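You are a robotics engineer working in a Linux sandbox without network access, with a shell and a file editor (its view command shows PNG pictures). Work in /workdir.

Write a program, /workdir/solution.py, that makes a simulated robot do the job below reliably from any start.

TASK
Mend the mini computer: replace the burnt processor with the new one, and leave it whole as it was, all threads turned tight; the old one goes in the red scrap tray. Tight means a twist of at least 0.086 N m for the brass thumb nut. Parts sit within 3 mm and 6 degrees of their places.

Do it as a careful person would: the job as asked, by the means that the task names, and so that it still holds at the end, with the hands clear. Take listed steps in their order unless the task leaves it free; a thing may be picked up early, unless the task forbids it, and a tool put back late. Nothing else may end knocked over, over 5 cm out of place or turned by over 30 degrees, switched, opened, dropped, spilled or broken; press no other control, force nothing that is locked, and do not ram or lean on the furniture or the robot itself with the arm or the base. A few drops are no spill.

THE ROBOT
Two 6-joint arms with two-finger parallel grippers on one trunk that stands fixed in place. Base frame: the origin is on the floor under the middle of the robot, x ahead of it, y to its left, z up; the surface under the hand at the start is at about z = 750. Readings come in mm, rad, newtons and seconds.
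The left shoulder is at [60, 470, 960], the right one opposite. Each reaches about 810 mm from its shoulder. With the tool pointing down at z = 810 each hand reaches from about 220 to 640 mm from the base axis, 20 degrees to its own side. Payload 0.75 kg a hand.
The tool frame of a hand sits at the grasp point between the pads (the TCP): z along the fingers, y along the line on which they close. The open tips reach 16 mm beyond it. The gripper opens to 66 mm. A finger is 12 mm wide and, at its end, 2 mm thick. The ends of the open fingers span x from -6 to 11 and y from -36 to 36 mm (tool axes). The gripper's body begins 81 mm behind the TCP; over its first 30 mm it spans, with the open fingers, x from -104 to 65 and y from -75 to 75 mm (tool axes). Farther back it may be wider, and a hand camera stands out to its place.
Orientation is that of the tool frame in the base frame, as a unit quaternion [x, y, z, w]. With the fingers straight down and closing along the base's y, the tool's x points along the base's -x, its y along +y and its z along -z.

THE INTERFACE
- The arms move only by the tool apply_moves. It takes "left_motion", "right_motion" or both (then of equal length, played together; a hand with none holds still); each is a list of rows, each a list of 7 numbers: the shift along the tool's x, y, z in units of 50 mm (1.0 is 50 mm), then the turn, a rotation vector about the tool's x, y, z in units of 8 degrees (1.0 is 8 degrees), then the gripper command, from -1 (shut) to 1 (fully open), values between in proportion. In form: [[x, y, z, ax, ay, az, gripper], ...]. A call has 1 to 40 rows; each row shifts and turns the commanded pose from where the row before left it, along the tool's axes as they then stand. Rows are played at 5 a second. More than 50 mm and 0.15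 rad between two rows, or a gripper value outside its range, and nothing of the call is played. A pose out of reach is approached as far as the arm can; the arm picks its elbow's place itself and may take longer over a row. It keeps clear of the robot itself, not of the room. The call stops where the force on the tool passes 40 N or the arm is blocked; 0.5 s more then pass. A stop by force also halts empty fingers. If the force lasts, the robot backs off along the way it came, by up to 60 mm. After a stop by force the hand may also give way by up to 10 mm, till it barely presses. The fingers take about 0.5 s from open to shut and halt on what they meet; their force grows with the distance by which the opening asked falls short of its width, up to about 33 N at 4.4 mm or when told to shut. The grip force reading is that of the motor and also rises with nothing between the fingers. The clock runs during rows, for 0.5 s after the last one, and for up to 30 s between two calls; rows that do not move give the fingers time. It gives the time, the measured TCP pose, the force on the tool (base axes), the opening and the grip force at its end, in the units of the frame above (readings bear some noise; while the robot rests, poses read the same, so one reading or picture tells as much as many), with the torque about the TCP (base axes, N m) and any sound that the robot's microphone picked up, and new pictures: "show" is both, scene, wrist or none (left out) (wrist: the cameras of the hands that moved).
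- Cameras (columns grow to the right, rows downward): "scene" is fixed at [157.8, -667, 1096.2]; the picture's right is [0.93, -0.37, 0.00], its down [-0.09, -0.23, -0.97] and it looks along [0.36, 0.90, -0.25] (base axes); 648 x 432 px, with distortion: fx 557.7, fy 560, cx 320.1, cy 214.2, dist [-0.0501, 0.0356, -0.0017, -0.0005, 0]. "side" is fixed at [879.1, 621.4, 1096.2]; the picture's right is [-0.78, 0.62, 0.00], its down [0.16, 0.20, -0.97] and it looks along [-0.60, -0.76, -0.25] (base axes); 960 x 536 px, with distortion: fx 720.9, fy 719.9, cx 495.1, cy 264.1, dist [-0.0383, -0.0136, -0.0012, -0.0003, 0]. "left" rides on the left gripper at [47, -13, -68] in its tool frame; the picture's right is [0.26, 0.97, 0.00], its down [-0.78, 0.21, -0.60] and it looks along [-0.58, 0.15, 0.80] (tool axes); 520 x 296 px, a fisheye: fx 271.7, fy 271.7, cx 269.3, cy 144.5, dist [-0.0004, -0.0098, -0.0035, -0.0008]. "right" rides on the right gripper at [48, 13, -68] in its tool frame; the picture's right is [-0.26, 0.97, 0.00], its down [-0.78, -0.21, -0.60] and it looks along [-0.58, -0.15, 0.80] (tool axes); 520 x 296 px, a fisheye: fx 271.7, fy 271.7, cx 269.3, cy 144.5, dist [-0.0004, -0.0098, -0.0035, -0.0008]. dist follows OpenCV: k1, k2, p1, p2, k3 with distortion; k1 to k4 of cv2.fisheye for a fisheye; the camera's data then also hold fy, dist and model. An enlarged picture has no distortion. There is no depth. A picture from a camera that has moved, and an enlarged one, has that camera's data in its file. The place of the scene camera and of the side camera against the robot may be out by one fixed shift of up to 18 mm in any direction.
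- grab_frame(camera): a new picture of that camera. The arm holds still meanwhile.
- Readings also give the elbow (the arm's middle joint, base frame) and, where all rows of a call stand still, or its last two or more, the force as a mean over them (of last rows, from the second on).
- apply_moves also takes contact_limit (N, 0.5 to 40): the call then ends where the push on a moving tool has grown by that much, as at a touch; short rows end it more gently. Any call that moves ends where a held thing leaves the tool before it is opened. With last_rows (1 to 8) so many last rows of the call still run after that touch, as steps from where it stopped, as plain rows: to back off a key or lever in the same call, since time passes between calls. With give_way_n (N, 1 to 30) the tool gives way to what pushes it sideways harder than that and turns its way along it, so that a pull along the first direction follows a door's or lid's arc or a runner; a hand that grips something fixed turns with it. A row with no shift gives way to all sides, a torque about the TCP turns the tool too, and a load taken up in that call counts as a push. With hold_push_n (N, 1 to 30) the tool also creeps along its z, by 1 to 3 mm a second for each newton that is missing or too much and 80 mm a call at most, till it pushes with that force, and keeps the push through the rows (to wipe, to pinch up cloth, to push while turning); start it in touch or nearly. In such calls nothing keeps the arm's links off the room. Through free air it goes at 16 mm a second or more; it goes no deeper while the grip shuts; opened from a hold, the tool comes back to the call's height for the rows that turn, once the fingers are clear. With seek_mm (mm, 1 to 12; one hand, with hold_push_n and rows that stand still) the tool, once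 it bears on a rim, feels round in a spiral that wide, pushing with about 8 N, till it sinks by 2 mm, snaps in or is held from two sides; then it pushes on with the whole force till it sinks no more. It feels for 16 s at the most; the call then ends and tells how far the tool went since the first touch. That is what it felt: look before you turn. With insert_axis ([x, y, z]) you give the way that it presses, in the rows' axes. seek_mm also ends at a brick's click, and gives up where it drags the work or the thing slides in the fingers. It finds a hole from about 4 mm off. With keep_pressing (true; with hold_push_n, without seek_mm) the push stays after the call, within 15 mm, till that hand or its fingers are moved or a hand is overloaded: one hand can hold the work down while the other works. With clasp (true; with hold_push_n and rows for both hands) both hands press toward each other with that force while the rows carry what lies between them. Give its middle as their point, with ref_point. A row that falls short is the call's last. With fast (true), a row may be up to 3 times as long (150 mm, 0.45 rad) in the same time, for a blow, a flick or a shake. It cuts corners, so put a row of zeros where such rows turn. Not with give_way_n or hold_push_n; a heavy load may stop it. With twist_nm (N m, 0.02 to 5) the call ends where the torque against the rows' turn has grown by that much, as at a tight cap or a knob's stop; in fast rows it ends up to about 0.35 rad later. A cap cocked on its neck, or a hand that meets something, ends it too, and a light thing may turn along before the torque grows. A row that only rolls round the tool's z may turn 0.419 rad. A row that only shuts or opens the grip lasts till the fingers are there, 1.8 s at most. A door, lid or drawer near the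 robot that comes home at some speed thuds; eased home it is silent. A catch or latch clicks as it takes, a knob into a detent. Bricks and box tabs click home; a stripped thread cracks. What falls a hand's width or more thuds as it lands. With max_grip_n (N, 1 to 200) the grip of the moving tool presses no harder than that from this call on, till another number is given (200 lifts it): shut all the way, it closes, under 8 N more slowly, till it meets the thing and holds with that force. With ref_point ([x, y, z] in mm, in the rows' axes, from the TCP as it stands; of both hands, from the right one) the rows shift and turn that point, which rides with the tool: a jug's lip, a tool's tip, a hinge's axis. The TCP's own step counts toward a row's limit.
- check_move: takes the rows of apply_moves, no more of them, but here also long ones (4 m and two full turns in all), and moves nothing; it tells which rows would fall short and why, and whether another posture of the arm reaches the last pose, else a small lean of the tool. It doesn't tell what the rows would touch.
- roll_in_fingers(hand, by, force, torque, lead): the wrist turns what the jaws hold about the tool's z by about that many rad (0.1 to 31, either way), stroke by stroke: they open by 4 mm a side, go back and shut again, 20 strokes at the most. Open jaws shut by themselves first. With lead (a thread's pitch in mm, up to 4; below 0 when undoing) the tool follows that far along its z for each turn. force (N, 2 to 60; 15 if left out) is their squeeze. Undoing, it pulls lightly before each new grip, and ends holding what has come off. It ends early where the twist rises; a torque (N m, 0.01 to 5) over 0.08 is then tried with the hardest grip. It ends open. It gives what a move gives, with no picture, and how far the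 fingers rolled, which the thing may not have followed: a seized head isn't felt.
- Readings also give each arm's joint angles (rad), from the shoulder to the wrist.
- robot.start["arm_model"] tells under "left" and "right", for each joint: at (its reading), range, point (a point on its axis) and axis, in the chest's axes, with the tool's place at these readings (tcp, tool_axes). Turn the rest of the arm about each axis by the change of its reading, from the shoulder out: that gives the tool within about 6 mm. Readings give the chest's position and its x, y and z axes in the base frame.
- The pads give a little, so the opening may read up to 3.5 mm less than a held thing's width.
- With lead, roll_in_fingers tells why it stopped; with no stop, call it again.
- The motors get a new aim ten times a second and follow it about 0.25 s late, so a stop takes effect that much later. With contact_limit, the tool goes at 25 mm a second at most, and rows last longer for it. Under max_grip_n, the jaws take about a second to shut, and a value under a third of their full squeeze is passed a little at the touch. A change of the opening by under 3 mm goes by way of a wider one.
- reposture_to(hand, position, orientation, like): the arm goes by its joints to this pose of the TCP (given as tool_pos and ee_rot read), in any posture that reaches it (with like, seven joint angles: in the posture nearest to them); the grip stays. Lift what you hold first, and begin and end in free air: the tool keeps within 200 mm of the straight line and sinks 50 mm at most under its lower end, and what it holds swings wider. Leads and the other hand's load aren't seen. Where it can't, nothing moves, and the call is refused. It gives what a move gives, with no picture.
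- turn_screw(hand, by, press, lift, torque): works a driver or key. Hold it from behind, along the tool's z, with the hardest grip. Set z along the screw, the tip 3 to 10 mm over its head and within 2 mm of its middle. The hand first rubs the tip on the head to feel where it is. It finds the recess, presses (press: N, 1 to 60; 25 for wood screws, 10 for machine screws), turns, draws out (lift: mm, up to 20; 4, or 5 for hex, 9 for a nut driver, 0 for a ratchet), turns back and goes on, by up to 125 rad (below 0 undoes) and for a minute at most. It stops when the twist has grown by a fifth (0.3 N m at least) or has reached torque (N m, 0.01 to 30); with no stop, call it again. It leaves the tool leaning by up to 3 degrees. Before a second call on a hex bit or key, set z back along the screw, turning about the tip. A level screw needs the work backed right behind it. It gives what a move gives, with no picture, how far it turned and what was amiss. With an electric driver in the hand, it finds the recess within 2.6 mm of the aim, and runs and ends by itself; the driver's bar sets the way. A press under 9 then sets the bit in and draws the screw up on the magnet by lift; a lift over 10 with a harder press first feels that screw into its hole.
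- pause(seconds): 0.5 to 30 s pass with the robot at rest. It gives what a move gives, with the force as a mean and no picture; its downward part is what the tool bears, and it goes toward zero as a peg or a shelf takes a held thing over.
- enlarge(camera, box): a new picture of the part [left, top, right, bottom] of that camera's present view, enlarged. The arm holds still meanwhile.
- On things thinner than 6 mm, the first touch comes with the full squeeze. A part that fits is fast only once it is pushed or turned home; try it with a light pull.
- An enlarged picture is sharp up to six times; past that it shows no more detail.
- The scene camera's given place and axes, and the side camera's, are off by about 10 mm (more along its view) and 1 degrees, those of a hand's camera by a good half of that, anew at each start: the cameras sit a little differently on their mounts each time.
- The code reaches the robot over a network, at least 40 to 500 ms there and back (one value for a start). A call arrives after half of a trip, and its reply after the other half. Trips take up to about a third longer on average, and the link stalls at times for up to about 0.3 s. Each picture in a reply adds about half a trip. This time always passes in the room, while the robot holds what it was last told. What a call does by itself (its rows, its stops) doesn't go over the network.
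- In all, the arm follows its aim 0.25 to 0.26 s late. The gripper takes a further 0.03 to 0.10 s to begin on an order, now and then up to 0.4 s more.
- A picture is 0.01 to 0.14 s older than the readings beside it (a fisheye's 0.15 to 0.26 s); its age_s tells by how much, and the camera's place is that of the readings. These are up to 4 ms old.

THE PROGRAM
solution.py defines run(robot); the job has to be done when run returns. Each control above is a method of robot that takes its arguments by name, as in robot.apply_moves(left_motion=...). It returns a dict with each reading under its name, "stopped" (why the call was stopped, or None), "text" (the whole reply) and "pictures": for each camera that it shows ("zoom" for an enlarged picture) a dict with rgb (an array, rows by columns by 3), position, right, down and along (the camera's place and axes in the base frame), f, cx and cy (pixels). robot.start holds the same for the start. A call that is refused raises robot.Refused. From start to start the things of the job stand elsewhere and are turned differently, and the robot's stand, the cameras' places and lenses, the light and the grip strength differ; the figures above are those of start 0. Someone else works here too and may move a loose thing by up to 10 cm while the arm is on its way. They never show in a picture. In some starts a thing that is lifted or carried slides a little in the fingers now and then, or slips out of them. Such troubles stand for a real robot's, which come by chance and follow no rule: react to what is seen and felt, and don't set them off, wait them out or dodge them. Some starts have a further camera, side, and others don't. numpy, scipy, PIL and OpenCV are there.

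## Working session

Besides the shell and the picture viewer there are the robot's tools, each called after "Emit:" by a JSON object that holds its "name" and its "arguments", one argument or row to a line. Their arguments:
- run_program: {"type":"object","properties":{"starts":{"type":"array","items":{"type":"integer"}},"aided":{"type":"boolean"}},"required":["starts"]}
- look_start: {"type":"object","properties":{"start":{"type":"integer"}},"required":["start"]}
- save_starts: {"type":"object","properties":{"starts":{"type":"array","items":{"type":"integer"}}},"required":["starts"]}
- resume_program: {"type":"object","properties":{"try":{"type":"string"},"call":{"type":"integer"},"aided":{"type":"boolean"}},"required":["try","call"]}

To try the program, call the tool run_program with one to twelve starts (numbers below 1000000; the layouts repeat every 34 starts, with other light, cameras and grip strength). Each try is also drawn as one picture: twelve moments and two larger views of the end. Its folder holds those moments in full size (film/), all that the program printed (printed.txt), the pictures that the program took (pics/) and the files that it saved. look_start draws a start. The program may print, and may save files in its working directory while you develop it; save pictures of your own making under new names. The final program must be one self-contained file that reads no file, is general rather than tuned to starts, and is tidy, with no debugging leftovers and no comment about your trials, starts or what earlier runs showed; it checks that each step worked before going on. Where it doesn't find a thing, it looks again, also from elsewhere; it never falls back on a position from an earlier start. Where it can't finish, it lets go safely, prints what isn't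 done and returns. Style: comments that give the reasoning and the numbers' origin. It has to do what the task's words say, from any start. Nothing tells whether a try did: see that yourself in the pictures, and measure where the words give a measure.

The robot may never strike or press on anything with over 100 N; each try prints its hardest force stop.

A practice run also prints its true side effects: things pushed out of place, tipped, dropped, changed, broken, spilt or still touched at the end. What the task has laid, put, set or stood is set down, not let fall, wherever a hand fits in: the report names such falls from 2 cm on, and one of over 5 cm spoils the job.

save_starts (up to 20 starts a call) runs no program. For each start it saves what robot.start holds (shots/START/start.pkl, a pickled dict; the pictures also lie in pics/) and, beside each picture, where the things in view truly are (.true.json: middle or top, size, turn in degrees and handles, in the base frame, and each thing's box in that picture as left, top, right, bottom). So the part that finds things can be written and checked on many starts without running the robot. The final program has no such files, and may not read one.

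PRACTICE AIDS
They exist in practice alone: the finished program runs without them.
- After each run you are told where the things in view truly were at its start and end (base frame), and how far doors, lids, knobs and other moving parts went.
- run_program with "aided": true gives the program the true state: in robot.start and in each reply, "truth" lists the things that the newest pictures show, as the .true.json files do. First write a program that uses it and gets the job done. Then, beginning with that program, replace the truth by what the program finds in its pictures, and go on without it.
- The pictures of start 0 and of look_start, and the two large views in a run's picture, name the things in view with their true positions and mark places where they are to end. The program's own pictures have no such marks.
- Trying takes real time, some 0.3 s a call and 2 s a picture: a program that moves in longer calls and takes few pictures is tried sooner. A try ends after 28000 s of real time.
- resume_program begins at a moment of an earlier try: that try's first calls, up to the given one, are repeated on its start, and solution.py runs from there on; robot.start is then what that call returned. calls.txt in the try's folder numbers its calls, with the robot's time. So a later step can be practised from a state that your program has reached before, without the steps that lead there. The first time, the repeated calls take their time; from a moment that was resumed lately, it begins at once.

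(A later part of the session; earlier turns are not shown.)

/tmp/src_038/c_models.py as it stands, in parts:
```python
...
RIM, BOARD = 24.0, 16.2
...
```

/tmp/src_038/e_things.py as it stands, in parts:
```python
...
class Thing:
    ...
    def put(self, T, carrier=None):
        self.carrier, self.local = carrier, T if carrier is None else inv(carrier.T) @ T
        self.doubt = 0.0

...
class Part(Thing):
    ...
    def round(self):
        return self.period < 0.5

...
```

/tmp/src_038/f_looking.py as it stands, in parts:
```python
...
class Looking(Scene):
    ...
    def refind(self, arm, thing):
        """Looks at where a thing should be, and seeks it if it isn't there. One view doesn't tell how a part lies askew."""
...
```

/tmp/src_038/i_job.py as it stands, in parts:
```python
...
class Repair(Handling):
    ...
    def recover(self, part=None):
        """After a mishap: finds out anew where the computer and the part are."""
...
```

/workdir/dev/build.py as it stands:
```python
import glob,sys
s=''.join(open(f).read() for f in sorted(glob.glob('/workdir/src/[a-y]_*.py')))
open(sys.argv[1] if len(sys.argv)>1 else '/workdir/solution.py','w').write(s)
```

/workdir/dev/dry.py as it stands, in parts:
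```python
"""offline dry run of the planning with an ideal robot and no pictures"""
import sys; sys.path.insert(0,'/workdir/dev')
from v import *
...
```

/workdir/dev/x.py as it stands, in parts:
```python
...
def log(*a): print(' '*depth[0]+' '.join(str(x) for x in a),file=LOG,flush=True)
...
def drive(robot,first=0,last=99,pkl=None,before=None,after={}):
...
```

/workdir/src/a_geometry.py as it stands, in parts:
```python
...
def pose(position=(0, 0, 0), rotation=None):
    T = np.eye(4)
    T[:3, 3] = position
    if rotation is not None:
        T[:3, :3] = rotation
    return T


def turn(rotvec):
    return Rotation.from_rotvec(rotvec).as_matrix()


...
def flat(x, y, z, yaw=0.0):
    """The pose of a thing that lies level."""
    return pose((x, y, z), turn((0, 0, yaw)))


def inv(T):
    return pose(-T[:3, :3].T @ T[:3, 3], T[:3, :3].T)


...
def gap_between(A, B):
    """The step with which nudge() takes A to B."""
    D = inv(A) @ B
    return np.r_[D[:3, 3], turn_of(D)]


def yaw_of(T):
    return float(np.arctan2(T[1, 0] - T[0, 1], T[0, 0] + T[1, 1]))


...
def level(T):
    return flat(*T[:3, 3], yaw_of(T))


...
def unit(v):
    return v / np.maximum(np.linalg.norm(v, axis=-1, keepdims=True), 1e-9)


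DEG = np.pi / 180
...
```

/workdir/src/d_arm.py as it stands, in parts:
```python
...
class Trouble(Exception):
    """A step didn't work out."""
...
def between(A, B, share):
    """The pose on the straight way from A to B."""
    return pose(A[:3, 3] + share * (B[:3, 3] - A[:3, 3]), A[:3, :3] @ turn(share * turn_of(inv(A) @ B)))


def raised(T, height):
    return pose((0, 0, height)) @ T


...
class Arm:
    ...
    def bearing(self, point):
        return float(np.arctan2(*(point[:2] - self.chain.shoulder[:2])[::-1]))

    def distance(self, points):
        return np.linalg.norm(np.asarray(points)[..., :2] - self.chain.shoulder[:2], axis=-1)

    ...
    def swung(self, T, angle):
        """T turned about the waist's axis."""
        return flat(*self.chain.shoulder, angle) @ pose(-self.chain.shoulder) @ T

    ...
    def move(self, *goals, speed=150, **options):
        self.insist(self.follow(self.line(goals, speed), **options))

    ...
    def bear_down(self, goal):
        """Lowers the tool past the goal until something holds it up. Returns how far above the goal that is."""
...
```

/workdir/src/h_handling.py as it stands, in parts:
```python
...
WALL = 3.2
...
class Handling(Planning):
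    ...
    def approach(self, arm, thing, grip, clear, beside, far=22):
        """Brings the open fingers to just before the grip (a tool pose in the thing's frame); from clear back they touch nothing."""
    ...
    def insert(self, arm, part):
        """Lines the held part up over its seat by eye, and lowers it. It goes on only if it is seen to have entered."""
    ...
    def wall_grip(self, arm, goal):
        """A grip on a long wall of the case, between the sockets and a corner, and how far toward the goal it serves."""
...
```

```bash
cd /workdir; cat /tmp/f.sh; echo 337; /tmp/f.sh 040 337 566 575 175; /tmp/f.sh 040 337 585 589 175; echo 335; /tmp/f.sh 040 335 664 672 175;  /tmp/f.sh 040 335 683 686 175; echo 340; /tmp/f.sh 040 340 618 623 175
```

```text
# f run start a b
awk -v a=$3 -v b=$4 '{if($1=="##"||$1==">")n=$2; else if($1+0>0)n=$1} n+0>=a&&n+0<=b' /workdir/runs/$1_start$2/log.txt | cut -c1-${5:-150}
337
  566 move [394.3 221.9 851.9]@-93 err [-0.1  0.7  0.4] [-0.1 -0.   0.3] F [-0.3, -0.3, -7.0]
  567 fit computer 0.98/332  [0.  0.7 0. ] [ 0.  -0.   0.1] at [394.2 229.2 749.6]@-93 0.2s
  567 fit fan bracket 0.91/268  [-0.  0. -0.] [ 0.3 -0.1 -0. ]  SEAT [ 0.1  0.1 -0.1] tilt 0.3 yaw 0.3 0.0s
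< attempt True
=== step 17 slide the computer back call 567 t 943.3
> 567 t943 attempt slide_back
 > 567 t943 slide [418.2 217.2 749.8]@-87
  568 move [456.5 159.6 811.7]@-93 err [0.8 2.4 1.1] [0.4 0.1 0.4] F [-9.8, 7.4, 2.6]
  569 fit computer 0.89/169  [ 1.2 -0.1  0.3] [ 0.4 -0.1  0.3] at [394.  228.  749.9]@-93 0.1s
  570 move [456.4 158.7 794.5]@-93 err [ 0.2  1.6 -1.4] [ 0.3  0.1 -0.1] F [2.0, -1.0, 4.8]
  571 fit computer 0.91/125  [-1.1 -0.6 -0.3] [ 0.   0.  -0.3] at [393.5 229.1 749.6]@-93 0.2s
  ## 573 apply_moves {} ['stopped in row 1 (left hand): the force on the tool passed its limit at 40 N (the readings are from after the stop); the commanded pose is now the me
  573 grip 0 -> 6.0 0.3 moved [-0.7 -0.9 -0. ]
  TROUBLE the fingers didn't close on the case's wall
 PRINT Setback: the fingers didn't close on the case's wall.
 > 573 t952 recover
  575 grip 10.7 -> 10.9 0.0 moved [0. 0. 0.]
  585 fit computer 0.89/132  [ 0.3 -0.2 -0.2] [ 0.1  0.  -0. ] at [392.9 228.6 749.4]@-93 0.2s
  ## 587 apply_moves {} ['stopped in row 1 (left hand): the force on the tool passed its limit at 40 N (the readings are from after the stop); the commanded pose is now the me
  587 grip 0 -> 4.6 0.1 moved [-1.2  0.3 -0.5]
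  TROUBLE the fingers didn't close on the case's wall
 PRINT Setback: the fingers didn't close on the case's wall.
 > 587 t973 recover
  589 grip 10.9 -> 10.9 0.1 moved [0. 0. 0.]
335
  664 fit computer 0.98/337  [-0.4 -0.4 -0.3] [-0.   0.1 -0.1] at [402.2 152.6 750. ]@-86 0.2s
  664 fit fan bracket 0.90/279  [-0.1 -0.   0. ] [ 0.1 -0.1 -0. ]  SEAT [ 0.1  0.  -0.1] tilt 0.1 yaw -0.1 0.0s
< attempt True
=== step 17 slide the computer back call 664 t 975.4
> 664 t975 attempt slide_back
 > 664 t975 slide [426.2 134.6 749.8]@-86
  665 move [331.5 207.5 812. ]@-86 err [-0.2 -0.8  0.7] [-0.  -0.2 -0.1] F [1.9, -0.6, 3.4]
  666 fit computer 0.90/638  [-0.6  0.9 -0.8] [ 0.2 -0.   0.2] at [403.1 153.3 749.1]@-85 0.3s
  667 move [332.  208.1 792.9]@-85 err [-0.7 -0.9  0.9] [ 0.  -0.   0.2] F [1.0, -2.8, 5.1]
  668 fit computer 0.90/598  [-0.1 -0.3  0.8] [0.2 0.1 0. ] at [402.7 153.3 750. ]@-85 0.7s
  670 grip 0 -> 2.8 32.8 moved [0.8 0.3 0. ]
  ## 671 apply_moves {} ['stopped in row 6 (left hand): the force on the tool passed its limit at 40 N (the readings are from after the stop); the commanded pose is now the me
  671 move [345.8 198.2 781.4]@-85 err [-12.1   9.3   0.6] [ 2.1  1.8 -0. ] F [1.7, -3.4, 3.7] gap 2.8
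  TROUBLE the left arm was stopped: stopped in row 6 (left hand): the force on the tool passed its limit at 40 N (the readings are from after the stop); the commanded pose is 
 PRINT Setback: the left arm was stopped: stopped in row 6 (left hand): the force on the tool passed its limit at 40 N (the readings are from after the stop); the commanded po
 > 671 t985 recover
  684 grip 0 -> 2.6 32.9 moved [-0.8 -0.3 -0. ]
  ## 685 apply_moves {} ['stopped in row 6 (left hand): the force on the tool passed its limit at 40 N (the readings are from after the stop); the commanded pose is now the me
  685 move [351.9 187.5 780.3]@-85 err [-16.3  16.3   1.8] [1.6 1.3 0.4] F [8.1, -9.9, -1.2] gap 2.9
  TROUBLE the left arm was stopped: stopped in row 6 (left hand): the force on the tool passed its limit at 40 N (the readings are from after the stop); the commanded pose is 
 PRINT Setback: the left arm was stopped: stopped in row 6 (left hand): the force on the tool passed its limit at 40 N (the readings are from after the stop); the commanded po
 > 685 t1005 recover
340
   618 fit burnt processor 0.87/248  [ 0.1 -0.4 -0.3] [-0.1  0.2 -0.2]  0.2s
   ## 621 apply_moves {} ['stopped in row 1 (left hand): the force on the tool passed its limit at 40 N (the readings are from after the stop); the commanded pose is now the m
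   621 grip 0 -> 36.5 33.4 moved [ 1.1  4.8 -0.4]
   622 move [365.2 285.4 778.2]@-11 err [ 1.5 -0.9 -1.5] [ 0.3  0.4 -0. ] F [-0.5, -0.7, -8.6] gap 36.5
   623 fit burnt processor 0.80/208  [ 0.2 -0.  -0.9] [ 0.1 -1.1 -0. ] hand [ -4.   -0.  -15.1] [ 0.1 -0.9 -0. ] 0.1s
  > 623 t948 set_down L burnt processor hand_over
   > 623 t948 hand_over L burnt processor
   < hand_over [368.  -28.  749.8]@-73
```

```bash
cd /workdir; n=$(grep -n "PRINT" runs/040_start334/log.txt | head -1 | cut -d: -f1); sed -n "$((n-14)),$((n+12))p" runs/040_start334/log.txt | cut -c1-170
```

```text
> 233 t423 attempt take_out clamp bar
 > 233 t423 park L clamp bar
  > 233 t423 take L clamp bar
   234 move [425.4  97.2 840.3]@-99 err [2.1 0.8 1.3] [ 0.1 -0.4  0. ] F [1.5, -1.7, 4.2]
   235 fit computer 0.90/522  [0.6 0.3 0.8] [0.1 0.2 0.1] at [424.2  84.1 750.2]@-99 0.3s
   235 fit clamp bar 0.74/262  [-0.8 -0.5  1.2] [ 0.8 -0.1 -0.3]  SEAT [-0.8 -0.5  1.2] tilt 0.8 yaw -0.3 0.0s
   236 move [425.3  96.8 824.4]@-100 err [ 0.9 -0.7 -0.1] [0.1 0.  0.2] F [0.9, -0.4, 4.3]
   237 fit computer 0.90/479  [ 0.8 -0.7 -0.2] [-0.1  0.1 -0.1] at [423.4  83.4 749.9]@-99 0.3s
   237 fit clamp bar 0.68/263  [-0.  -0.1  0.2] [0.8 0.7 0.2]  SEAT [-0.8 -0.7  1.3] tilt 1.0 yaw -0.1 0.1s
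   238 move [424.6  96.  816.2]@-99 err [-0.3  1.  -2.7] [ 0.2  0.1 -0.5] F [-5.0, 6.3, 2.5]
   239 move [424.7  95.7 817. ]@-99 err [ 0.7 -0.1  0.8] [ 0.1  0.  -0.1] F [1.3, -1.8, -6.5]
   240 grip 0 -> 0.0 22.6 moved [-0.8 -2.   2.6]
   TROUBLE the fingers didn't close on the clamp bar
  TROUBLE the fingers didn't close on the clamp bar
 PRINT Setback: the fingers didn't close on the clamp bar.
 > 240 t434 recover clamp bar
  242 grip 8.0 -> 8.0 0.0 moved [0. 0. 0.]
  243 move [424.5  93.2 841.5]@-100 err [-0.4  1.1  0.1] [0.1 0.1 0.1] F [3.4, -2.5, -7.3]
  > 243 t439 refind L computer
   244 move [374.5  99.3 931.6]@-47 err [-3.2  1.5 -0.7] [ 0.3  0.1 -0.4] F [12.4, -13.5, 0.5]
   245 grip 66.0 -> 66.1 0.0 moved [ 0.3 -0.3  1. ]
   246 fit computer 0.91/1286  [-0.1  0.7 -0.3] [-0.1 -0.  -0.2] at [424.1  83.4 749.6]@-100 0.3s
  > 246 t444 refind L clamp bar
   247 move [386.9  95.1 917.1]@-47 err [ 4.  -1.3 -0.2] [-0.4 -0.5  0.2] F [-9.3, 9.4, 0.4]
   248 fit computer 0.90/1156  [-0.5  0.6 -0.1] [-0.1 -0.   0.1] at [424.7  83.8 749.5]@-99 0.3s
   248 fit clamp bar 0.82/244  [0.9 0.6 0.7] [0.5 1.3 0.6]  SEAT [ 0.1 -0.1  2. ] tilt 1.4 yaw 0.5 0.0s
   249 move [388.2  71.8 917.7]@-12 err [ 0.7 -0.7 -1. ] [0.2 0.  0.2] F [-11.3, 12.4, -1.9]
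```

```bash
cd /workdir; cat > solution.py <<'E'
import sys; sys.path.insert(0,'/workdir/dev')
from x import *
def F(arm):
    f=np.array(arm.reply['left_force']); b=arm.bearing(arm.T[:3,3]); return (turn((0,0,-b))@f).round(0).astype(int).tolist()
def slide(self, goal, relax, sink, notes):
    arm, computer = self.left, self.computer
    arm.opening = 14
    grip, goal = self.wall_grip(arm, goal)
    self.approach(arm, computer, grip, RIM - BOARD, 1.8)
    n=self.robot.n; h=arm.bear_down(computer.T @ grip); notes+=['r%.0f'%arm.distance(arm.T[:3,3]),'down%d h%.1f'%(self.robot.n-n,h),F(arm)]
    if relax: arm.relax(); notes+=['relax',F(arm)]
    arm.grip(0); notes+=['grip',F(arm),'z%.1f'%(arm.T[2,3]-(computer.T@grip)[2,3])]
    if not 0.8 < arm.gap < WALL + 1:
        raise Trouble("no grip")
    start, held, lead = level(computer.T), inv(arm.T) @ computer.T, 0.0
    goal[:2, 3] += 3 * unit(goal[:2, 3] - start[:2, 3])
    count = 1 + int(np.linalg.norm(gap_between(start, goal) / np.repeat([30, 12 * DEG], 3)))
    try:
        for share in np.minimum(np.arange(1, count + 4) / count, 1):
            T = between(start, goal, share) @ inv(held)
            arm.move(raised(arm.swung(T, lead), -sink), speed=25, touching=True)
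            notes+=['leg',F(arm),'z%.1f'%(arm.T[2,3]-T[2,3])]
            lag = arm.bearing(T[:3, 3]) - arm.bearing(arm.T[:3, 3])
            sink, lead = np.clip(sink + arm.T[2, 3] - T[2, 3] - 0.5, -3, 9), np.clip(lead + lag, -0.1, 0.1)
            if share == 1 and abs(lag) < 0.01 or arm.gap > WALL + 1.5:
                break
        arm.relax()
    finally:
        computer.put(flat(*(arm.T @ held)[:2, 3], self.bench.height, yaw_of(arm.T @ held)))
    arm.grip(14)
    arm.move(raised(arm.T, 43), speed=60)
    self.refind(arm, computer); notes+=['miss %.0f'%np.linalg.norm((computer.T-goal)[:2,3])]
def test(J):
    SAVE['pickles']=False; arm=J.left; home=J.computer.T
    inward=np.r_[unit(arm.chain.shoulder[:2]-home[:2,3]),0]
    for rep in range(2):
        for relax,sinks in ((0,(1,1)),(1,(1,1)),(1,(1,-2))):
            for way,sink in zip((25,0),sinks):
                notes=['EXP',relax,sink,'in ' if way else 'out']
                try: slide(J,pose(way*inward)@home,relax,sink,notes)
                except Trouble as e:
                    notes.append('TROUBLE '+str(e)[:30]); J.recover()
                log(*notes)
def run(robot): drive(robot,0,1,after={0:test})
E
python -c "import solution"
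```

```text
(no output)
```

Emit:
{"name": "run_program", "arguments": {
  "starts": [335,337,251,339,332,333],
  "aided": true
}}

```text
start 335: the program ran to its end; ended at 317 s after 221 calls; force stops 0; side effects: none; picture: runs/041_start335/film.png
truly, at the start (base frame, mm): opened mini computer middle [416.0, 131.0, 787.0], turned -84.0 degrees; new processor middle [313.0, 366.0, 764.0], turned -79.0 degrees; finned heat sink middle [416.0, 131.0, 786.0], turned -84.0 degrees; blue clamp bar middle [416.0, 131.0, 800.0], turned -84.0 degrees; brass thumb nut middle [420.0, 85.0, 809.0], turned -84.0 degrees; fan bracket middle [416.0, 131.0, 814.0], turned -84.0 degrees; red scrap tray top [415.0, -60.0, 754.0], turned -90.0 degrees; red scrap tray middle [415.0, -60.0, 761.0], turned -90.0 degrees; chip rest middle [313.0, 366.0, 756.0], turned -79.0 degrees; kitchen scale tare button middle [584.0, -90.0, 769.0], slid to -0.0 (shut 0.0, open 2.0); microfibre cloth middle [613.0, 238.0, 753.0]; kitchen scale middle [670.0, -35.0, 759.0], turned -90.0 degrees; laptop bottom cover middle [610.0, 543.0, 752.0], turned -95.0 degrees
truly, at the end (base frame, mm): opened mini computer middle [415.0, 133.0, 787.0], turned -84.0 degrees; new processor middle [313.0, 366.0, 764.0], turned -79.0 degrees; finned heat sink middle [415.0, 133.0, 786.0], turned -84.0 degrees; blue clamp bar middle [415.0, 133.0, 800.0], turned -84.0 degrees; brass thumb nut middle [420.0, 87.0, 809.0], turned -84.0 degrees; fan bracket middle [415.0, 133.0, 814.0], turned -84.0 degrees; red scrap tray top [415.0, -60.0, 754.0], turned -90.0 degrees; chip rest middle [313.0, 366.0, 756.0], turned -79.0 degrees; red scrap tray middle [415.0, -60.0,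 761.0], turned -90.0 degrees; microfibre cloth middle [613.0, 238.0, 753.0]; tools drawer middle [444.0, 110.0, 587.0], slid to 0.0 (shut 0.0, open 380.0); kitchen scale tare button middle [584.0, -90.0, 769.0], slid to -0.0 (shut 0.0, open 2.0); kitchen scale middle [670.0, -35.0, 759.0], turned -90.0 degrees
truly, parts that move: kitchen scale tare button slides from 0 (shut) to 2 (open) mm: -0 at the start, -0 to -0 on the way, -0 at the end; cables drawer slides from 0 (shut) to 380 (open) mm: 0 at the start, 0 to 0 on the way, 0 at the end; fume fan switch slides from 0 (shut) to 12 (open) mm: 0 at the start, 0 to 0 on the way, 0 at the end; fume fan rotor turns from 0 (shut) to 360 (open) degrees: -0 at the start, -0 to -0 on the way, -0 at the end; tools drawer slides from 0 (shut) to 380 (open) mm: 0 at the start, 0 to 0 on the way, 0 at the end
done
sim 317.2 pics 58 real 307 cpu 31 MB 227

start 337: the program ran to its end; ended at 341 s after 209 calls; force stops 3, the hardest at 42 N; side effects: none; picture: runs/041_start337/film.png
truly, at the start (base frame, mm): opened mini computer middle [410.0, 211.0, 787.0], turned -91.0 degrees; new processor middle [569.0, 204.0, 764.0], turned -106.0 degrees; finned heat sink middle [410.0, 211.0, 786.0], turned -91.0 degrees; blue clamp bar middle [410.0, 211.0, 800.0], turned -91.0 degrees; fan bracket middle [410.0, 211.0, 814.0], turned -91.0 degrees; red scrap tray top [433.0, 13.0, 754.0], turned 40.0 degrees; red scrap tray middle [433.0, 13.0, 761.0], turned 40.0 degrees; chip rest middle [569.0, 204.0, 756.0], turned -106.0 degrees; kitchen scale tare button middle [684.0, -140.0, 769.0], slid to -0.0 (shut 0.0, open 2.0)
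truly, at the end (base frame, mm): opened mini computer middle [408.0, 214.0, 787.0], turned -91.0 degrees; new processor middle [569.0, 204.0, 764.0], turned -106.0 degrees; finned heat sink middle [408.0, 214.0, 786.0], turned -91.0 degrees; blue clamp bar middle [408.0, 214.0, 800.0], turned -91.0 degrees; fan bracket middle [408.0, 214.0, 814.0], turned -91.0 degrees; red scrap tray top [433.0, 13.0, 754.0], turned 40.0 degrees; chip rest middle [569.0, 204.0, 756.0], turned -106.0 degrees; red scrap tray middle [433.0, 13.0, 761.0], turned 40.0 degrees; microfibre cloth middle [713.0, 188.0, 753.0]
truly, parts that move: kitchen scale tare button slides from 0 (shut) to 2 (open) mm: -0 at the start, -0 to -0 on the way, -0 at the end; drives drawer slides from 0 (shut) to 380 (open) mm: 0 at the start, 0 to 0 on the way, 0 at the end; fume fan switch slides from 0 (shut) to 12 (open) mm: 0 at the start, 0 to 0 on the way, 0 at the end; fume fan rotor turns from 0 (shut) to 360 (open) degrees: -0 at the start, -0 to -0 on the way, -0 at the end
done
sim 340.2 pics 57 real 303 cpu 25 MB 234

start 251: the program ran to its end; ended at 365 s after 205 calls; force stops 0; side effects: none; picture: runs/041_start251/film.png
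truly, at the start (base frame, mm): opened mini computer middle [374.0, 102.0, 787.0], turned -87.0 degrees; new processor middle [400.0, 277.0, 764.0], turned -118.0 degrees; finned heat sink middle [374.0, 102.0, 786.0], turned -87.0 degrees; blue clamp bar middle [374.0, 102.0, 800.0], turned -87.0 degrees; fan bracket middle [374.0, 102.0, 814.0], turned -87.0 degrees; red scrap tray top [378.0, -58.0, 754.0], turned -179.0 degrees; red scrap tray middle [378.0, -58.0, 761.0], turned -179.0 degrees; chip rest middle [400.0, 277.0, 756.0], turned -118.0 degrees; kitchen scale tare button middle [584.0, -190.0, 769.0], slid to -0.0 (shut 0.0, open 2.0); kitchen scale middle [670.0, -135.0, 759.0], turned -90.0 degrees; laptop bottom cover middle [610.0, 443.0, 752.0], turned -95.0 degrees; microfibre cloth middle [613.0, 138.0, 753.0]
truly, at the end (base frame, mm): opened mini computer middle [374.0, 104.0, 787.0], turned -86.0 degrees; new processor middle [400.0, 277.0, 764.0], turned -118.0 degrees; finned heat sink middle [374.0, 104.0, 786.0], turned -86.0 degrees; blue clamp bar middle [374.0, 104.0, 800.0], turned -86.0 degrees; fan bracket middle [374.0, 104.0, 814.0], turned -86.0 degrees; red scrap tray top [378.0, -58.0, 754.0], turned -179.0 degrees; chip rest middle [400.0, 277.0, 756.0], turned -118.0 degrees; red scrap tray middle [378.0, -58.0, 761.0], turned -179.0 degrees; microfibre cloth middle [613.0, 138.0, 753.0]; kitchen scale tare button middle [584.0, -190.0, 769.0], slid to -0.0 (shut 0.0, open 2.0)
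truly, parts that move: kitchen scale tare button slides from 0 (shut) to 2 (open) mm: -0 at the start, -0 to -0 on the way, -0 at the end; fume fan switch slides from 0 (shut) to 12 (open) mm: 0 at the start, 0 to 0 on the way, 0 at the end; fume fan rotor turns from 0 (shut) to 360 (open) degrees: -0 at the start, -0 to -0 on the way, -0 at the end
done
sim 364.2 pics 53 real 320 cpu 28 MB 240

start 339: the program ran to its end; ended at 286 s after 202 calls; force stops 1, the hardest at 40 N; side effects: none; picture: runs/041_start339/film.png
truly, at the start (base frame, mm): opened mini computer middle [383.0, 125.0, 787.0], turned -66.0 degrees; new processor middle [319.0, 329.0, 764.0], turned -93.0 degrees; finned heat sink middle [383.0, 125.0, 786.0], turned -66.0 degrees; blue clamp bar middle [383.0, 125.0, 800.0], turned -66.0 degrees; brass thumb nut middle [364.0, 167.0, 809.0], turned -66.0 degrees; fan bracket middle [383.0, 125.0, 814.0], turned -66.0 degrees; red scrap tray top [415.0, -60.0, 754.0], turned -90.0 degrees; red scrap tray middle [415.0, -60.0, 761.0], turned -90.0 degrees; chip rest middle [319.0, 329.0, 756.0], turned -93.0 degrees; microfibre cloth middle [613.0, 238.0, 753.0]; laptop bottom cover middle [610.0, 543.0, 752.0], turned -95.0 degrees; kitchen scale tare button middle [584.0, -90.0, 769.0], slid to -0.0 (shut 0.0, open 2.0)
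truly, at the end (base frame, mm): opened mini computer middle [376.0, 133.0, 787.0], turned -64.0 degrees; new processor middle [319.0, 329.0, 764.0], turned -93.0 degrees; finned heat sink middle [376.0, 133.0, 786.0], turned -64.0 degrees; blue clamp bar middle [376.0, 133.0, 800.0], turned -64.0 degrees; brass thumb nut middle [356.0, 174.0, 809.0], turned -64.0 degrees; fan bracket middle [376.0, 133.0, 814.0], turned -64.0 degrees; red scrap tray top [415.0, -60.0, 754.0], turned -90.0 degrees; chip rest middle [319.0, 329.0, 756.0], turned -93.0 degrees; red scrap tray middle [415.0, -60.0, 761.0], turned -90.0 degrees; microfibre cloth middle [613.0, 238.0, 753.0]; tools drawer middle [444.0, 110.0, 587.0], slid to 0.0 (shut 0.0, open 380.0); kitchen scale tare button middle [584.0, -90.0, 769.0], slid to -0.0 (shut 0.0, open 2.0); kitchen scale middle [670.0, -35.0, 759.0], turned -90.0 degrees; cables drawer middle [444.0, 110.0, 497.0], slid to 0.0 (shut 0.0, open 380.0)
truly, parts that move: kitchen scale tare button slides from 0 (shut) to 2 (open) mm: -0 at the start, -0 to -0 on the way, -0 at the end; tools drawer slides from 0 (shut) to 380 (open) mm: 0 at the start, 0 to 0 on the way, 0 at the end; cables drawer slides from 0 (shut) to 380 (open) mm: 0 at the start, 0 to 0 on the way, 0 at the end; drives drawer slides from 0 (shut) to 380 (open) mm: 0 at the start, 0 to 0 on the way, 0 at the end
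done
sim 285.2 pics 53 real 271 cpu 24 MB 195

start 332: the program ran to its end; ended at 347 s after 216 calls; force stops 0; side effects: none; picture: runs/041_start332/film.png
truly, at the start (base frame, mm): opened mini computer middle [399.0, 137.0, 787.0], turned -132.0 degrees; new processor middle [360.0, 342.0, 764.0], turned -79.0 degrees; finned heat sink middle [399.0, 137.0, 786.0], turned -132.0 degrees; blue clamp bar middle [399.0, 137.0, 800.0], turned -132.0 degrees; fan bracket middle [399.0, 137.0, 814.0], turned -132.0 degrees; red scrap tray top [415.0, -110.0, 754.0], turned -90.0 degrees; chip rest middle [360.0, 342.0, 756.0], turned -79.0 degrees; red scrap tray middle [415.0, -110.0, 761.0], turned -90.0 degrees; microfibre cloth middle [613.0, 188.0, 753.0]; kitchen scale tare button middle [584.0, -140.0, 769.0], slid to -0.0 (shut 0.0, open 2.0); laptop bottom cover middle [610.0, 493.0, 752.0], turned -95.0 degrees
truly, at the end (base frame, mm): opened mini computer middle [392.0, 144.0, 787.0], turned -130.0 degrees; new processor middle [360.0, 342.0, 764.0], turned -79.0 degrees; finned heat sink middle [392.0, 144.0, 786.0], turned -130.0 degrees; blue clamp bar middle [392.0, 144.0, 800.0], turned -130.0 degrees; fan bracket middle [392.0, 144.0, 814.0], turned -130.0 degrees; red scrap tray top [415.0, -110.0, 754.0], turned -90.0 degrees; chip rest middle [360.0, 342.0, 756.0], turned -79.0 degrees; microfibre cloth middle [613.0, 188.0, 753.0]; red scrap tray middle [415.0, -110.0, 761.0], turned -90.0 degrees; tools drawer middle [444.0, 60.0, 587.0], slid to 0.0 (shut 0.0, open 380.0); kitchen scale tare button middle [584.0, -140.0, 769.0], slid to -0.0 (shut 0.0, open 2.0); kitchen scale middle [670.0, -85.0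, 759.0], turned -90.0 degrees
truly, parts that move: kitchen scale tare button slides from 0 (shut) to 2 (open) mm: -0 at the start, -0 to -0 on the way, -0 at the end; tools drawer slides from 0 (shut) to 380 (open) mm: 0 at the start, 0 to 0 on the way, 0 at the end; cables drawer slides from 0 (shut) to 380 (open) mm: 0 at the start, 0 to 0 on the way, 0 at the end; drives drawer slides from 0 (shut) to 380 (open) mm: 0 at the start, 0 to 0 on the way, 0 at the end; fume fan switch slides from 0 (shut) to 12 (open) mm: 0 at the start, 0 to 0 on the way, 0 at the end
done
sim 347.2 pics 57 real 322 cpu 24 MB 232

start 333: the program ran to its end; ended at 294 s after 206 calls; force stops 2, the hardest at 40 N; side effects: none; picture: runs/041_start333/film.png
truly, at the start (base frame, mm): opened mini computer middle [430.0, 134.0, 787.0], turned -85.0 degrees; new processor middle [437.0, 284.0, 764.0], turned -94.0 degrees; finned heat sink middle [430.0, 134.0, 786.0], turned -85.0 degrees; blue clamp bar middle [430.0, 134.0, 800.0], turned -85.0 degrees; fan bracket middle [430.0, 134.0, 814.0], turned -85.0 degrees; red scrap tray top [415.0, -110.0, 754.0], turned -90.0 degrees; red scrap tray middle [415.0, -110.0, 761.0], turned -90.0 degrees; chip rest middle [437.0, 284.0, 756.0], turned -94.0 degrees; kitchen scale tare button middle [584.0, -140.0, 769.0], slid to -0.0 (shut 0.0, open 2.0); kitchen scale middle [670.0, -85.0, 759.0], turned -90.0 degrees; laptop bottom cover middle [610.0, 493.0, 752.0], turned -95.0 degrees; microfibre cloth middle [613.0, 188.0, 753.0]
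truly, at the end (base frame, mm): opened mini computer middle [432.0, 135.0, 787.0], turned -84.0 degrees; new processor middle [437.0, 284.0, 764.0], turned -94.0 degrees; finned heat sink middle [432.0, 135.0, 786.0], turned -84.0 degrees; blue clamp bar middle [432.0, 135.0, 800.0], turned -84.0 degrees; fan bracket middle [432.0, 135.0, 814.0], turned -84.0 degrees; red scrap tray top [415.0, -110.0, 754.0], turned -90.0 degrees; chip rest middle [437.0, 284.0, 756.0], turned -94.0 degrees; microfibre cloth middle [613.0, 188.0, 753.0]; red scrap tray middle [415.0, -110.0, 761.0], turned -90.0 degrees; kitchen scale tare button middle [584.0, -140.0, 769.0], slid to -0.0 (shut 0.0, open 2.0); kitchen scale middle [670.0, -85.0, 759.0], turned -90.0 degrees; steel screw dish middle [750.0, 250.0, 765.0], turned -90.0 degrees; laptop bottom cover middle [610.0, 493.0, 752.0], turned -95.0 degrees; cables drawer middle [444.0, 60.0, 497.0], slid to 0.0 (shut 0.0, open 380.0)
truly, parts that move: kitchen scale tare button slides from 0 (shut) to 2 (open) mm: -0 at the start, -0 to -0 on the way, -0 at the end; fume fan switch slides from 0 (shut) to 12 (open) mm: 0 at the start, 0 to 0 on the way, 0 at the end; fume fan rotor turns from 0 (shut) to 360 (open) degrees: -0 at the start, -0 to -0 on the way, -0 at the end; cables drawer slides from 0 (shut) to 380 (open) mm: 0 at the start, 0 to 0 on the way, 0 at the end
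done
sim 293.9 pics 54 real 283 cpu 31 MB 227
```

```bash
cd /workdir && grep -h EXP runs/041_start*/log.txt | head -150
```

```text
EXP 0 1 in  r403 down1 h0.7 [3, 0, 15] grip [-4, 0, 14] z0.3 leg [17, 0, -10] z0.2 miss 5
EXP 0 1 out r380 down2 h-1.2 [-12, 0, 11] grip [-13, 0, 13] z-1.5 leg [-25, -1, 15] z1.5 miss 7
EXP 1 1 in  r401 down2 h-1.1 [1, 0, 16] relax [-3, 0, 1] grip [-1, 0, 0] z-0.1 leg [15, 1, -9] z0.6 miss 6
EXP 1 1 out r381 down1 h-0.6 [1, -1, 6] relax [-1, 0, -4] grip [4, -1, 0] z-0.2 leg [-29, -1, 20] z-0.1 miss 12
EXP 1 1 in  r394 down1 h-0.4 [-2, 1, 12] relax [-3, 0, -2] grip [-1, -1, 0] z0.0 leg [15, 0, -7] z-0.5 miss 4
EXP 1 -2 out r376 down1 h-1.0 [2, 0, 9] relax [11, 0, -3] grip [7, 0, -1] z-0.4 leg [-18, 0, 3] z0.4 miss 9
EXP 0 1 in  r395 down1 h-0.9 [0, 1, 9] grip [-2, 0, 10] z-1.3 leg [16, 1, -9] z1.4 miss 2
EXP 0 1 out r556 down1 h-0.2 [8, 0, 10] grip [-6, -1, 10] z-0.2 leg [-34, 1, 5] z-0.3 miss 7
EXP 1 1 in  r579 down1 h-0.2 [-8, 0, 10] relax [19, 0, 0] grip [13, 1, 0] z0.6 leg [29, 0, -8] z-1.2 miss 2
EXP 1 1 out r557 down1 h-0.5 [-6, 0, 8] relax [17, -1, 4] grip [-3, 0, 0] z-0.3 leg [-34, 0, 13] z0.3 miss 7
EXP 1 1 in  r583 down1 h-0.4 [-17, 1, 4] relax [12, 0, 0] grip [20, 0, 3] z-0.7 leg [27, -1, -7] z0.2 miss 2
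EXP 1 -2 out r557 down1 h-0.4 [1, 0, 10] relax [-12, 0, -2] grip [10, 0, 1] z0.7 leg [-33, 1, 5] z-0.4 miss 6
EXP 0 1 in  r552 down2 h-0.7 [-18, 1, 11] grip [-13, 0, 11] z-0.7 leg [24, 0, -6] z-0.5 miss 11
EXP 0 1 out r531 down1 h-0.2 [-17, 0, 8] grip [-12, 0, 10] z0.4 leg [-10, -1, 12] z-1.2 miss 9
EXP 1 1 in  r547 down1 h-1.0 [-15, 0, 9] relax [-4, 1, -2] grip [7, 1, 0] z-0.4 leg [26, -1, -10] z-0.0 leg [16, -1, -10] z-0.1 miss 3
EXP 1 1 out r393 down2 h-1.1 [0, -1, 15] relax [1, 0, -4] grip [4, 0, 0] z-1.3 leg [-24, -2, 17] z0.6 miss 10
EXP 1 1 in  r546 down1 h0.5 [-3, 0, 10] relax [7, 0, -2] grip [8, 0, 0] z0.5 leg [26, -1, -5] z-1.5 miss 4
EXP 1 -2 out r392 down1 h-1.0 [-2, 0, 15] relax [8, 0, 1] grip [5, 0, 0] z-0.6 leg [-22, -2, 12] z-0.3 miss 13
EXP 0 1 in  r546 down1 h0.4 [-16, 0, 6] grip [-19, 0, 5] z0.9 leg [26, -2, -8] z-2.2 miss 7
EXP 0 1 out r395 down1 h-0.9 [-13, 0, 13] grip [-9, 0, 12] z-0.1 leg [-24, -2, 15] z-0.5 leg [-26, -4, 18] z-0.5 leg [-24, -5, 13] z-0.2 leg [-21, -7, 15] z-1.1 miss 11
EXP 1 1 in  r545 down1 h-0.8 [-2, 0, 9] relax [8, 1, 0] grip [1, 1, 0] z-0.8 leg [25, -1, -5] z-0.7 miss 4
EXP 1 1 out r527 down2 h-1.2 [-1, 0, 11] relax [-16, 0, 2] grip [-18, 0, 1] z2.0 leg [-29, 0, 4] z0.2 miss 4
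EXP 1 1 in  r559 down1 h-0.4 [2, -1, 7] relax [6, 0, -2] grip [0, 1, 0] z-0.4 leg [27, -1, -7] z-0.2 leg [25, -2, -7] z-0.1 miss 5
EXP 1 -2 out r392 down1 h-0.8 [-6, 0, 11] relax [7, -1, -1] grip [11, 0, 0] z-0.4 leg [-20, -3, 10] z-0.4 miss 13
EXP 0 1 in  r409 down1 h-0.8 [-1, -2, 16] grip [-3, -1, 15] z-0.2 leg [16, 0, -7] z0.5 miss 7
EXP 0 1 out r390 down2 h-1.3 [0, 0, 16] grip [-7, -1, 14] z-1.3 leg [-25, 0, 16] z0.4 miss 8
EXP 1 1 in  r406 down1 h-0.1 [1, 0, 10] relax [-6, 0, 0] grip [4, 0, 3] z-0.1 leg [16, 1, -7] z-0.1 miss 5
EXP 1 1 out r384 down1 h-0.8 [-10, 0, 14] relax [-7, 1, 3] grip [-6, 0, 0] z-0.4 leg [-26, -1, 18] z0.3 miss 11
EXP 1 1 in  r402 down1 h-0.0 [-2, 0, 9] relax [1, 0, -1] grip [0, 1, 1] z0.4 leg [15, 0, -6] z-0.3 miss 4
EXP 1 -2 out r386 down1 h-0.0 [0, 1, 11] relax [-2, 0, -3] grip [1, 1, 0] z-0.0 leg [-20, -1, 6] z-0.4 miss 8
EXP 0 1 in  r404 down1 h-0.3 [-6, -1, 11] grip [-4, 0, 10] z0.1 leg [17, 0, -10] z0.1 miss 4
EXP 0 1 out r387 down1 h-0.5 [-2, 0, 16] grip [-6, 0, 17] z0.1 TROUBLE the left arm was stopped: stop
EXP 1 1 in  r576 down1 h-0.5 [-3, -1, 3] relax [-4, -1, 0] grip [6, 0, -1] z0.1 leg [28, 1, -6] z0.2 miss 6
EXP 1 1 out r387 down1 h-0.2 [-5, 0, 13] relax [9, -1, -2] grip [9, -1, 0] z-0.2 TROUBLE the left arm was stopped: stop
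EXP 1 1 in  r569 down1 h-0.5 [-17, 0, 14] relax [-3, 0, 3] grip [8, 0, 2] z-0.2 leg [28, 0, -5] z0.0 miss 3
EXP 1 -2 out r385 down1 h0.2 [-1, 0, 14] relax [-5, 0, -2] grip [0, -1, 0] z0.8 leg [-18, 0, 1] z-0.1 miss 3
EXP 0 1 in  r407 down1 h-0.4 [0, 1, 8] grip [4, 2, 9] z0.4 leg [16, 0, -11] z-0.8 miss 4
EXP 0 1 out r385 down1 h-0.2 [2, 0, 12] grip [1, -1, 11] z0.4 leg [-25, -1, 15] z-0.8 miss 11
EXP 1 1 in  r399 down1 h0.3 [-5, 1, 11] relax [1, -1, 1] grip [-8, 0, 0] z0.9 leg [15, 1, -7] z-0.6 miss 5
EXP 1 1 out r570 down2 h1.1 [-3, 1, 10] relax [-14, 0, 0] grip [-5, -2, 0] z4.6 leg [-27, 0, 3] z-1.6 miss 2
EXP 1 1 in  r409 down1 h-0.1 [2, -1, 10] relax [6, -1, -3] grip [6, -1, 0] z0.3 leg [16, 1, -12] z0.2 miss 3
EXP 1 -2 out r563 down1 h-0.7 [11, 0, 11] relax [-13, 0, 1] grip [-2, 1, 1] z-0.4 leg [-33, 0, 6] z-0.5 miss 8
EXP 0 1 in  r402 down1 h-0.7 [2, 0, 11] grip [1, 1, 13] z-0.3 leg [16, 1, -10] z-0.0 miss 5
EXP 0 1 out r385 down1 h0.2 [-2, -1, 12] grip [-5, -1, 13] z0.2 leg [-22, 1, 15] z-0.5 miss 6
EXP 1 1 in  r403 down1 h-0.1 [0, -1, 12] relax [9, -1, -3] grip [4, 0, -1] z-0.1 leg [15, 0, -6] z0.4 miss 3
EXP 1 1 out r381 down1 h0.6 [-3, 0, 9] relax [-2, 0, -3] grip [0, -1, -1] z0.6 leg [-24, -1, 11] z-1.1 miss 7
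EXP 1 1 in  r403 down1 h-0.4 [0, 0, 8] relax [1, 1, -4] grip [-1, 0, 0] z0.0 leg [13, 1, -7] z0.2 miss 5
EXP 1 -2 out r567 down2 h-0.4 [-11, 0, 10] relax [8, 0, -1] grip [11, 0, 0] z0.4 leg [-33, 0, 4] z0.1 miss 4
EXP 0 1 in  r534 down1 h0.3 [5, 1, 10] grip [-3, 1, 10] z0.3 leg [23, 1, -6] z-0.7 miss 5
EXP 0 1 out r509 down1 h-0.0 [-11, 1, 9] grip [-4, 1, 10] z-0.0 leg [-26, 0, 7] z-0.1 miss 6
EXP 1 1 in  r531 down1 h-0.2 [3, 0, 10] relax [-11, 0, 0] grip [4, 1, 1] z0.1 leg [9, -1, -9] z0.5 miss 3
EXP 1 1 out r327 down1 h-0.0 [-12, 0, 12] relax [-4, 0, -2] grip [-1, -1, 0] z0.5 TROUBLE the left arm was stopped: stop
EXP 1 1 in  r410 down2 h-2.1 [-3, 0, 11] relax [-1, 0, -2] grip [-6, 0, 0] z-1.9 leg [14, 0, 0] z1.6 miss 4
EXP 1 -2 out r507 down1 h0.1 [-9, 0, 8] relax [-7, 1, -1] grip [-2, 1, 0] z1.7 leg [-25, 0, 4] z-1.5 miss 8
EXP 0 1 in  r529 down1 h-0.0 [-1, 0, 11] grip [-16, -1, 10] z0.8 leg [22, -1, -9] z-1.2 miss 5
EXP 0 1 out r328 down1 h0.4 [1, -1, 13] grip [1, 1, 18] z0.0 TROUBLE the left arm was stopped: stop
EXP 1 1 in  r512 down1 h-0.5 [-13, 0, 6] relax [-10, 0, -1] grip [-7, -1, 0] z0.0 leg [20, 0, -6] z0.1 miss 5
EXP 1 1 out r329 down1 h-0.0 [0, 0, 14] relax [1, 1, -5] grip [5, 0, 0] z-0.0 TROUBLE the left arm was stopped: stop
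EXP 1 1 in  r329 down1 h0.3 [-2, 0, 18] relax [-3, 0, -2] grip [-3, 0, -1] z0.6 leg [12, 2, -5] z-0.8 miss 5
EXP 1 -2 out r330 down1 h-0.7 [-2, 1, 15] relax [-6, -1, 0] grip [-5, -1, 2] z-0.3 leg [-22, -1, 13] z0.2 miss 6
EXP 0 1 in  r390 down1 h-0.3 [-2, 1, 12] grip [2, 1, 14] z-0.7 leg [17, 2, -6] z0.1 miss 8
EXP 0 1 out r366 down1 h-0.5 [-1, 1, 15] grip [-4, 1, 14] z-0.1 leg [-29, -2, 22] z-0.6 miss 12
EXP 1 1 in  r383 down1 h0.2 [2, 1, 14] relax [-4, 0, -3] grip [0, -1, 0] z0.2 leg [17, 1, -9] z-0.4 miss 6
EXP 1 1 out r366 down1 h-0.2 [-4, 0, 19] relax [-1, 0, 3] grip [-2, -1, 3] z0.5 TROUBLE the left arm was stopped: stop
EXP 1 1 in  r372 down1 h-0.6 [-4, 1, 19] relax [-5, 0, 0] grip [-5, 0, 0] z-0.2 leg [17, 3, -7] z0.4 miss 6
EXP 1 -2 out r367 down1 h-0.3 [0, 0, 12] relax [0, 0, -2] grip [-4, -1, 0] z1.2 leg [-17, -1, 2] z-1.1 miss 8
EXP 0 1 in  r387 down1 h0.1 [0, 2, 16] grip [-2, 2, 16] z0.1 leg [15, 1, -10] z0.0 miss 6
EXP 0 1 out r367 down1 h-0.3 [-1, 1, 13] grip [-1, 0, 14] z0.0 leg [-23, -1, 14] z-0.4 miss 9
EXP 1 1 in  r387 down1 h-0.2 [1, 1, 14] relax [-6, 1, 0] grip [-5, 0, 0] z0.2 leg [17, 1, -8] z-0.3 miss 8
EXP 1 1 out r370 down1 h-0.2 [-4, 0, 16] relax [-7, 0, 1] grip [-4, 0, 0] z0.5 leg [-25, -1, 15] z-1.2 miss 11
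EXP 1 1 in  r382 down1 h-0.3 [-13, 0, 14] relax [-7, 0, -1] grip [-2, 1, -1] z1.1 leg [16, 1, -11] z0.3 miss 7
EXP 1 -2 out r369 down1 h-0.0 [1, 1, 12] relax [-7, 0, -1] grip [-4, 0, 0] z0.3 leg [-21, -2, 8] z-0.7 miss 13
```

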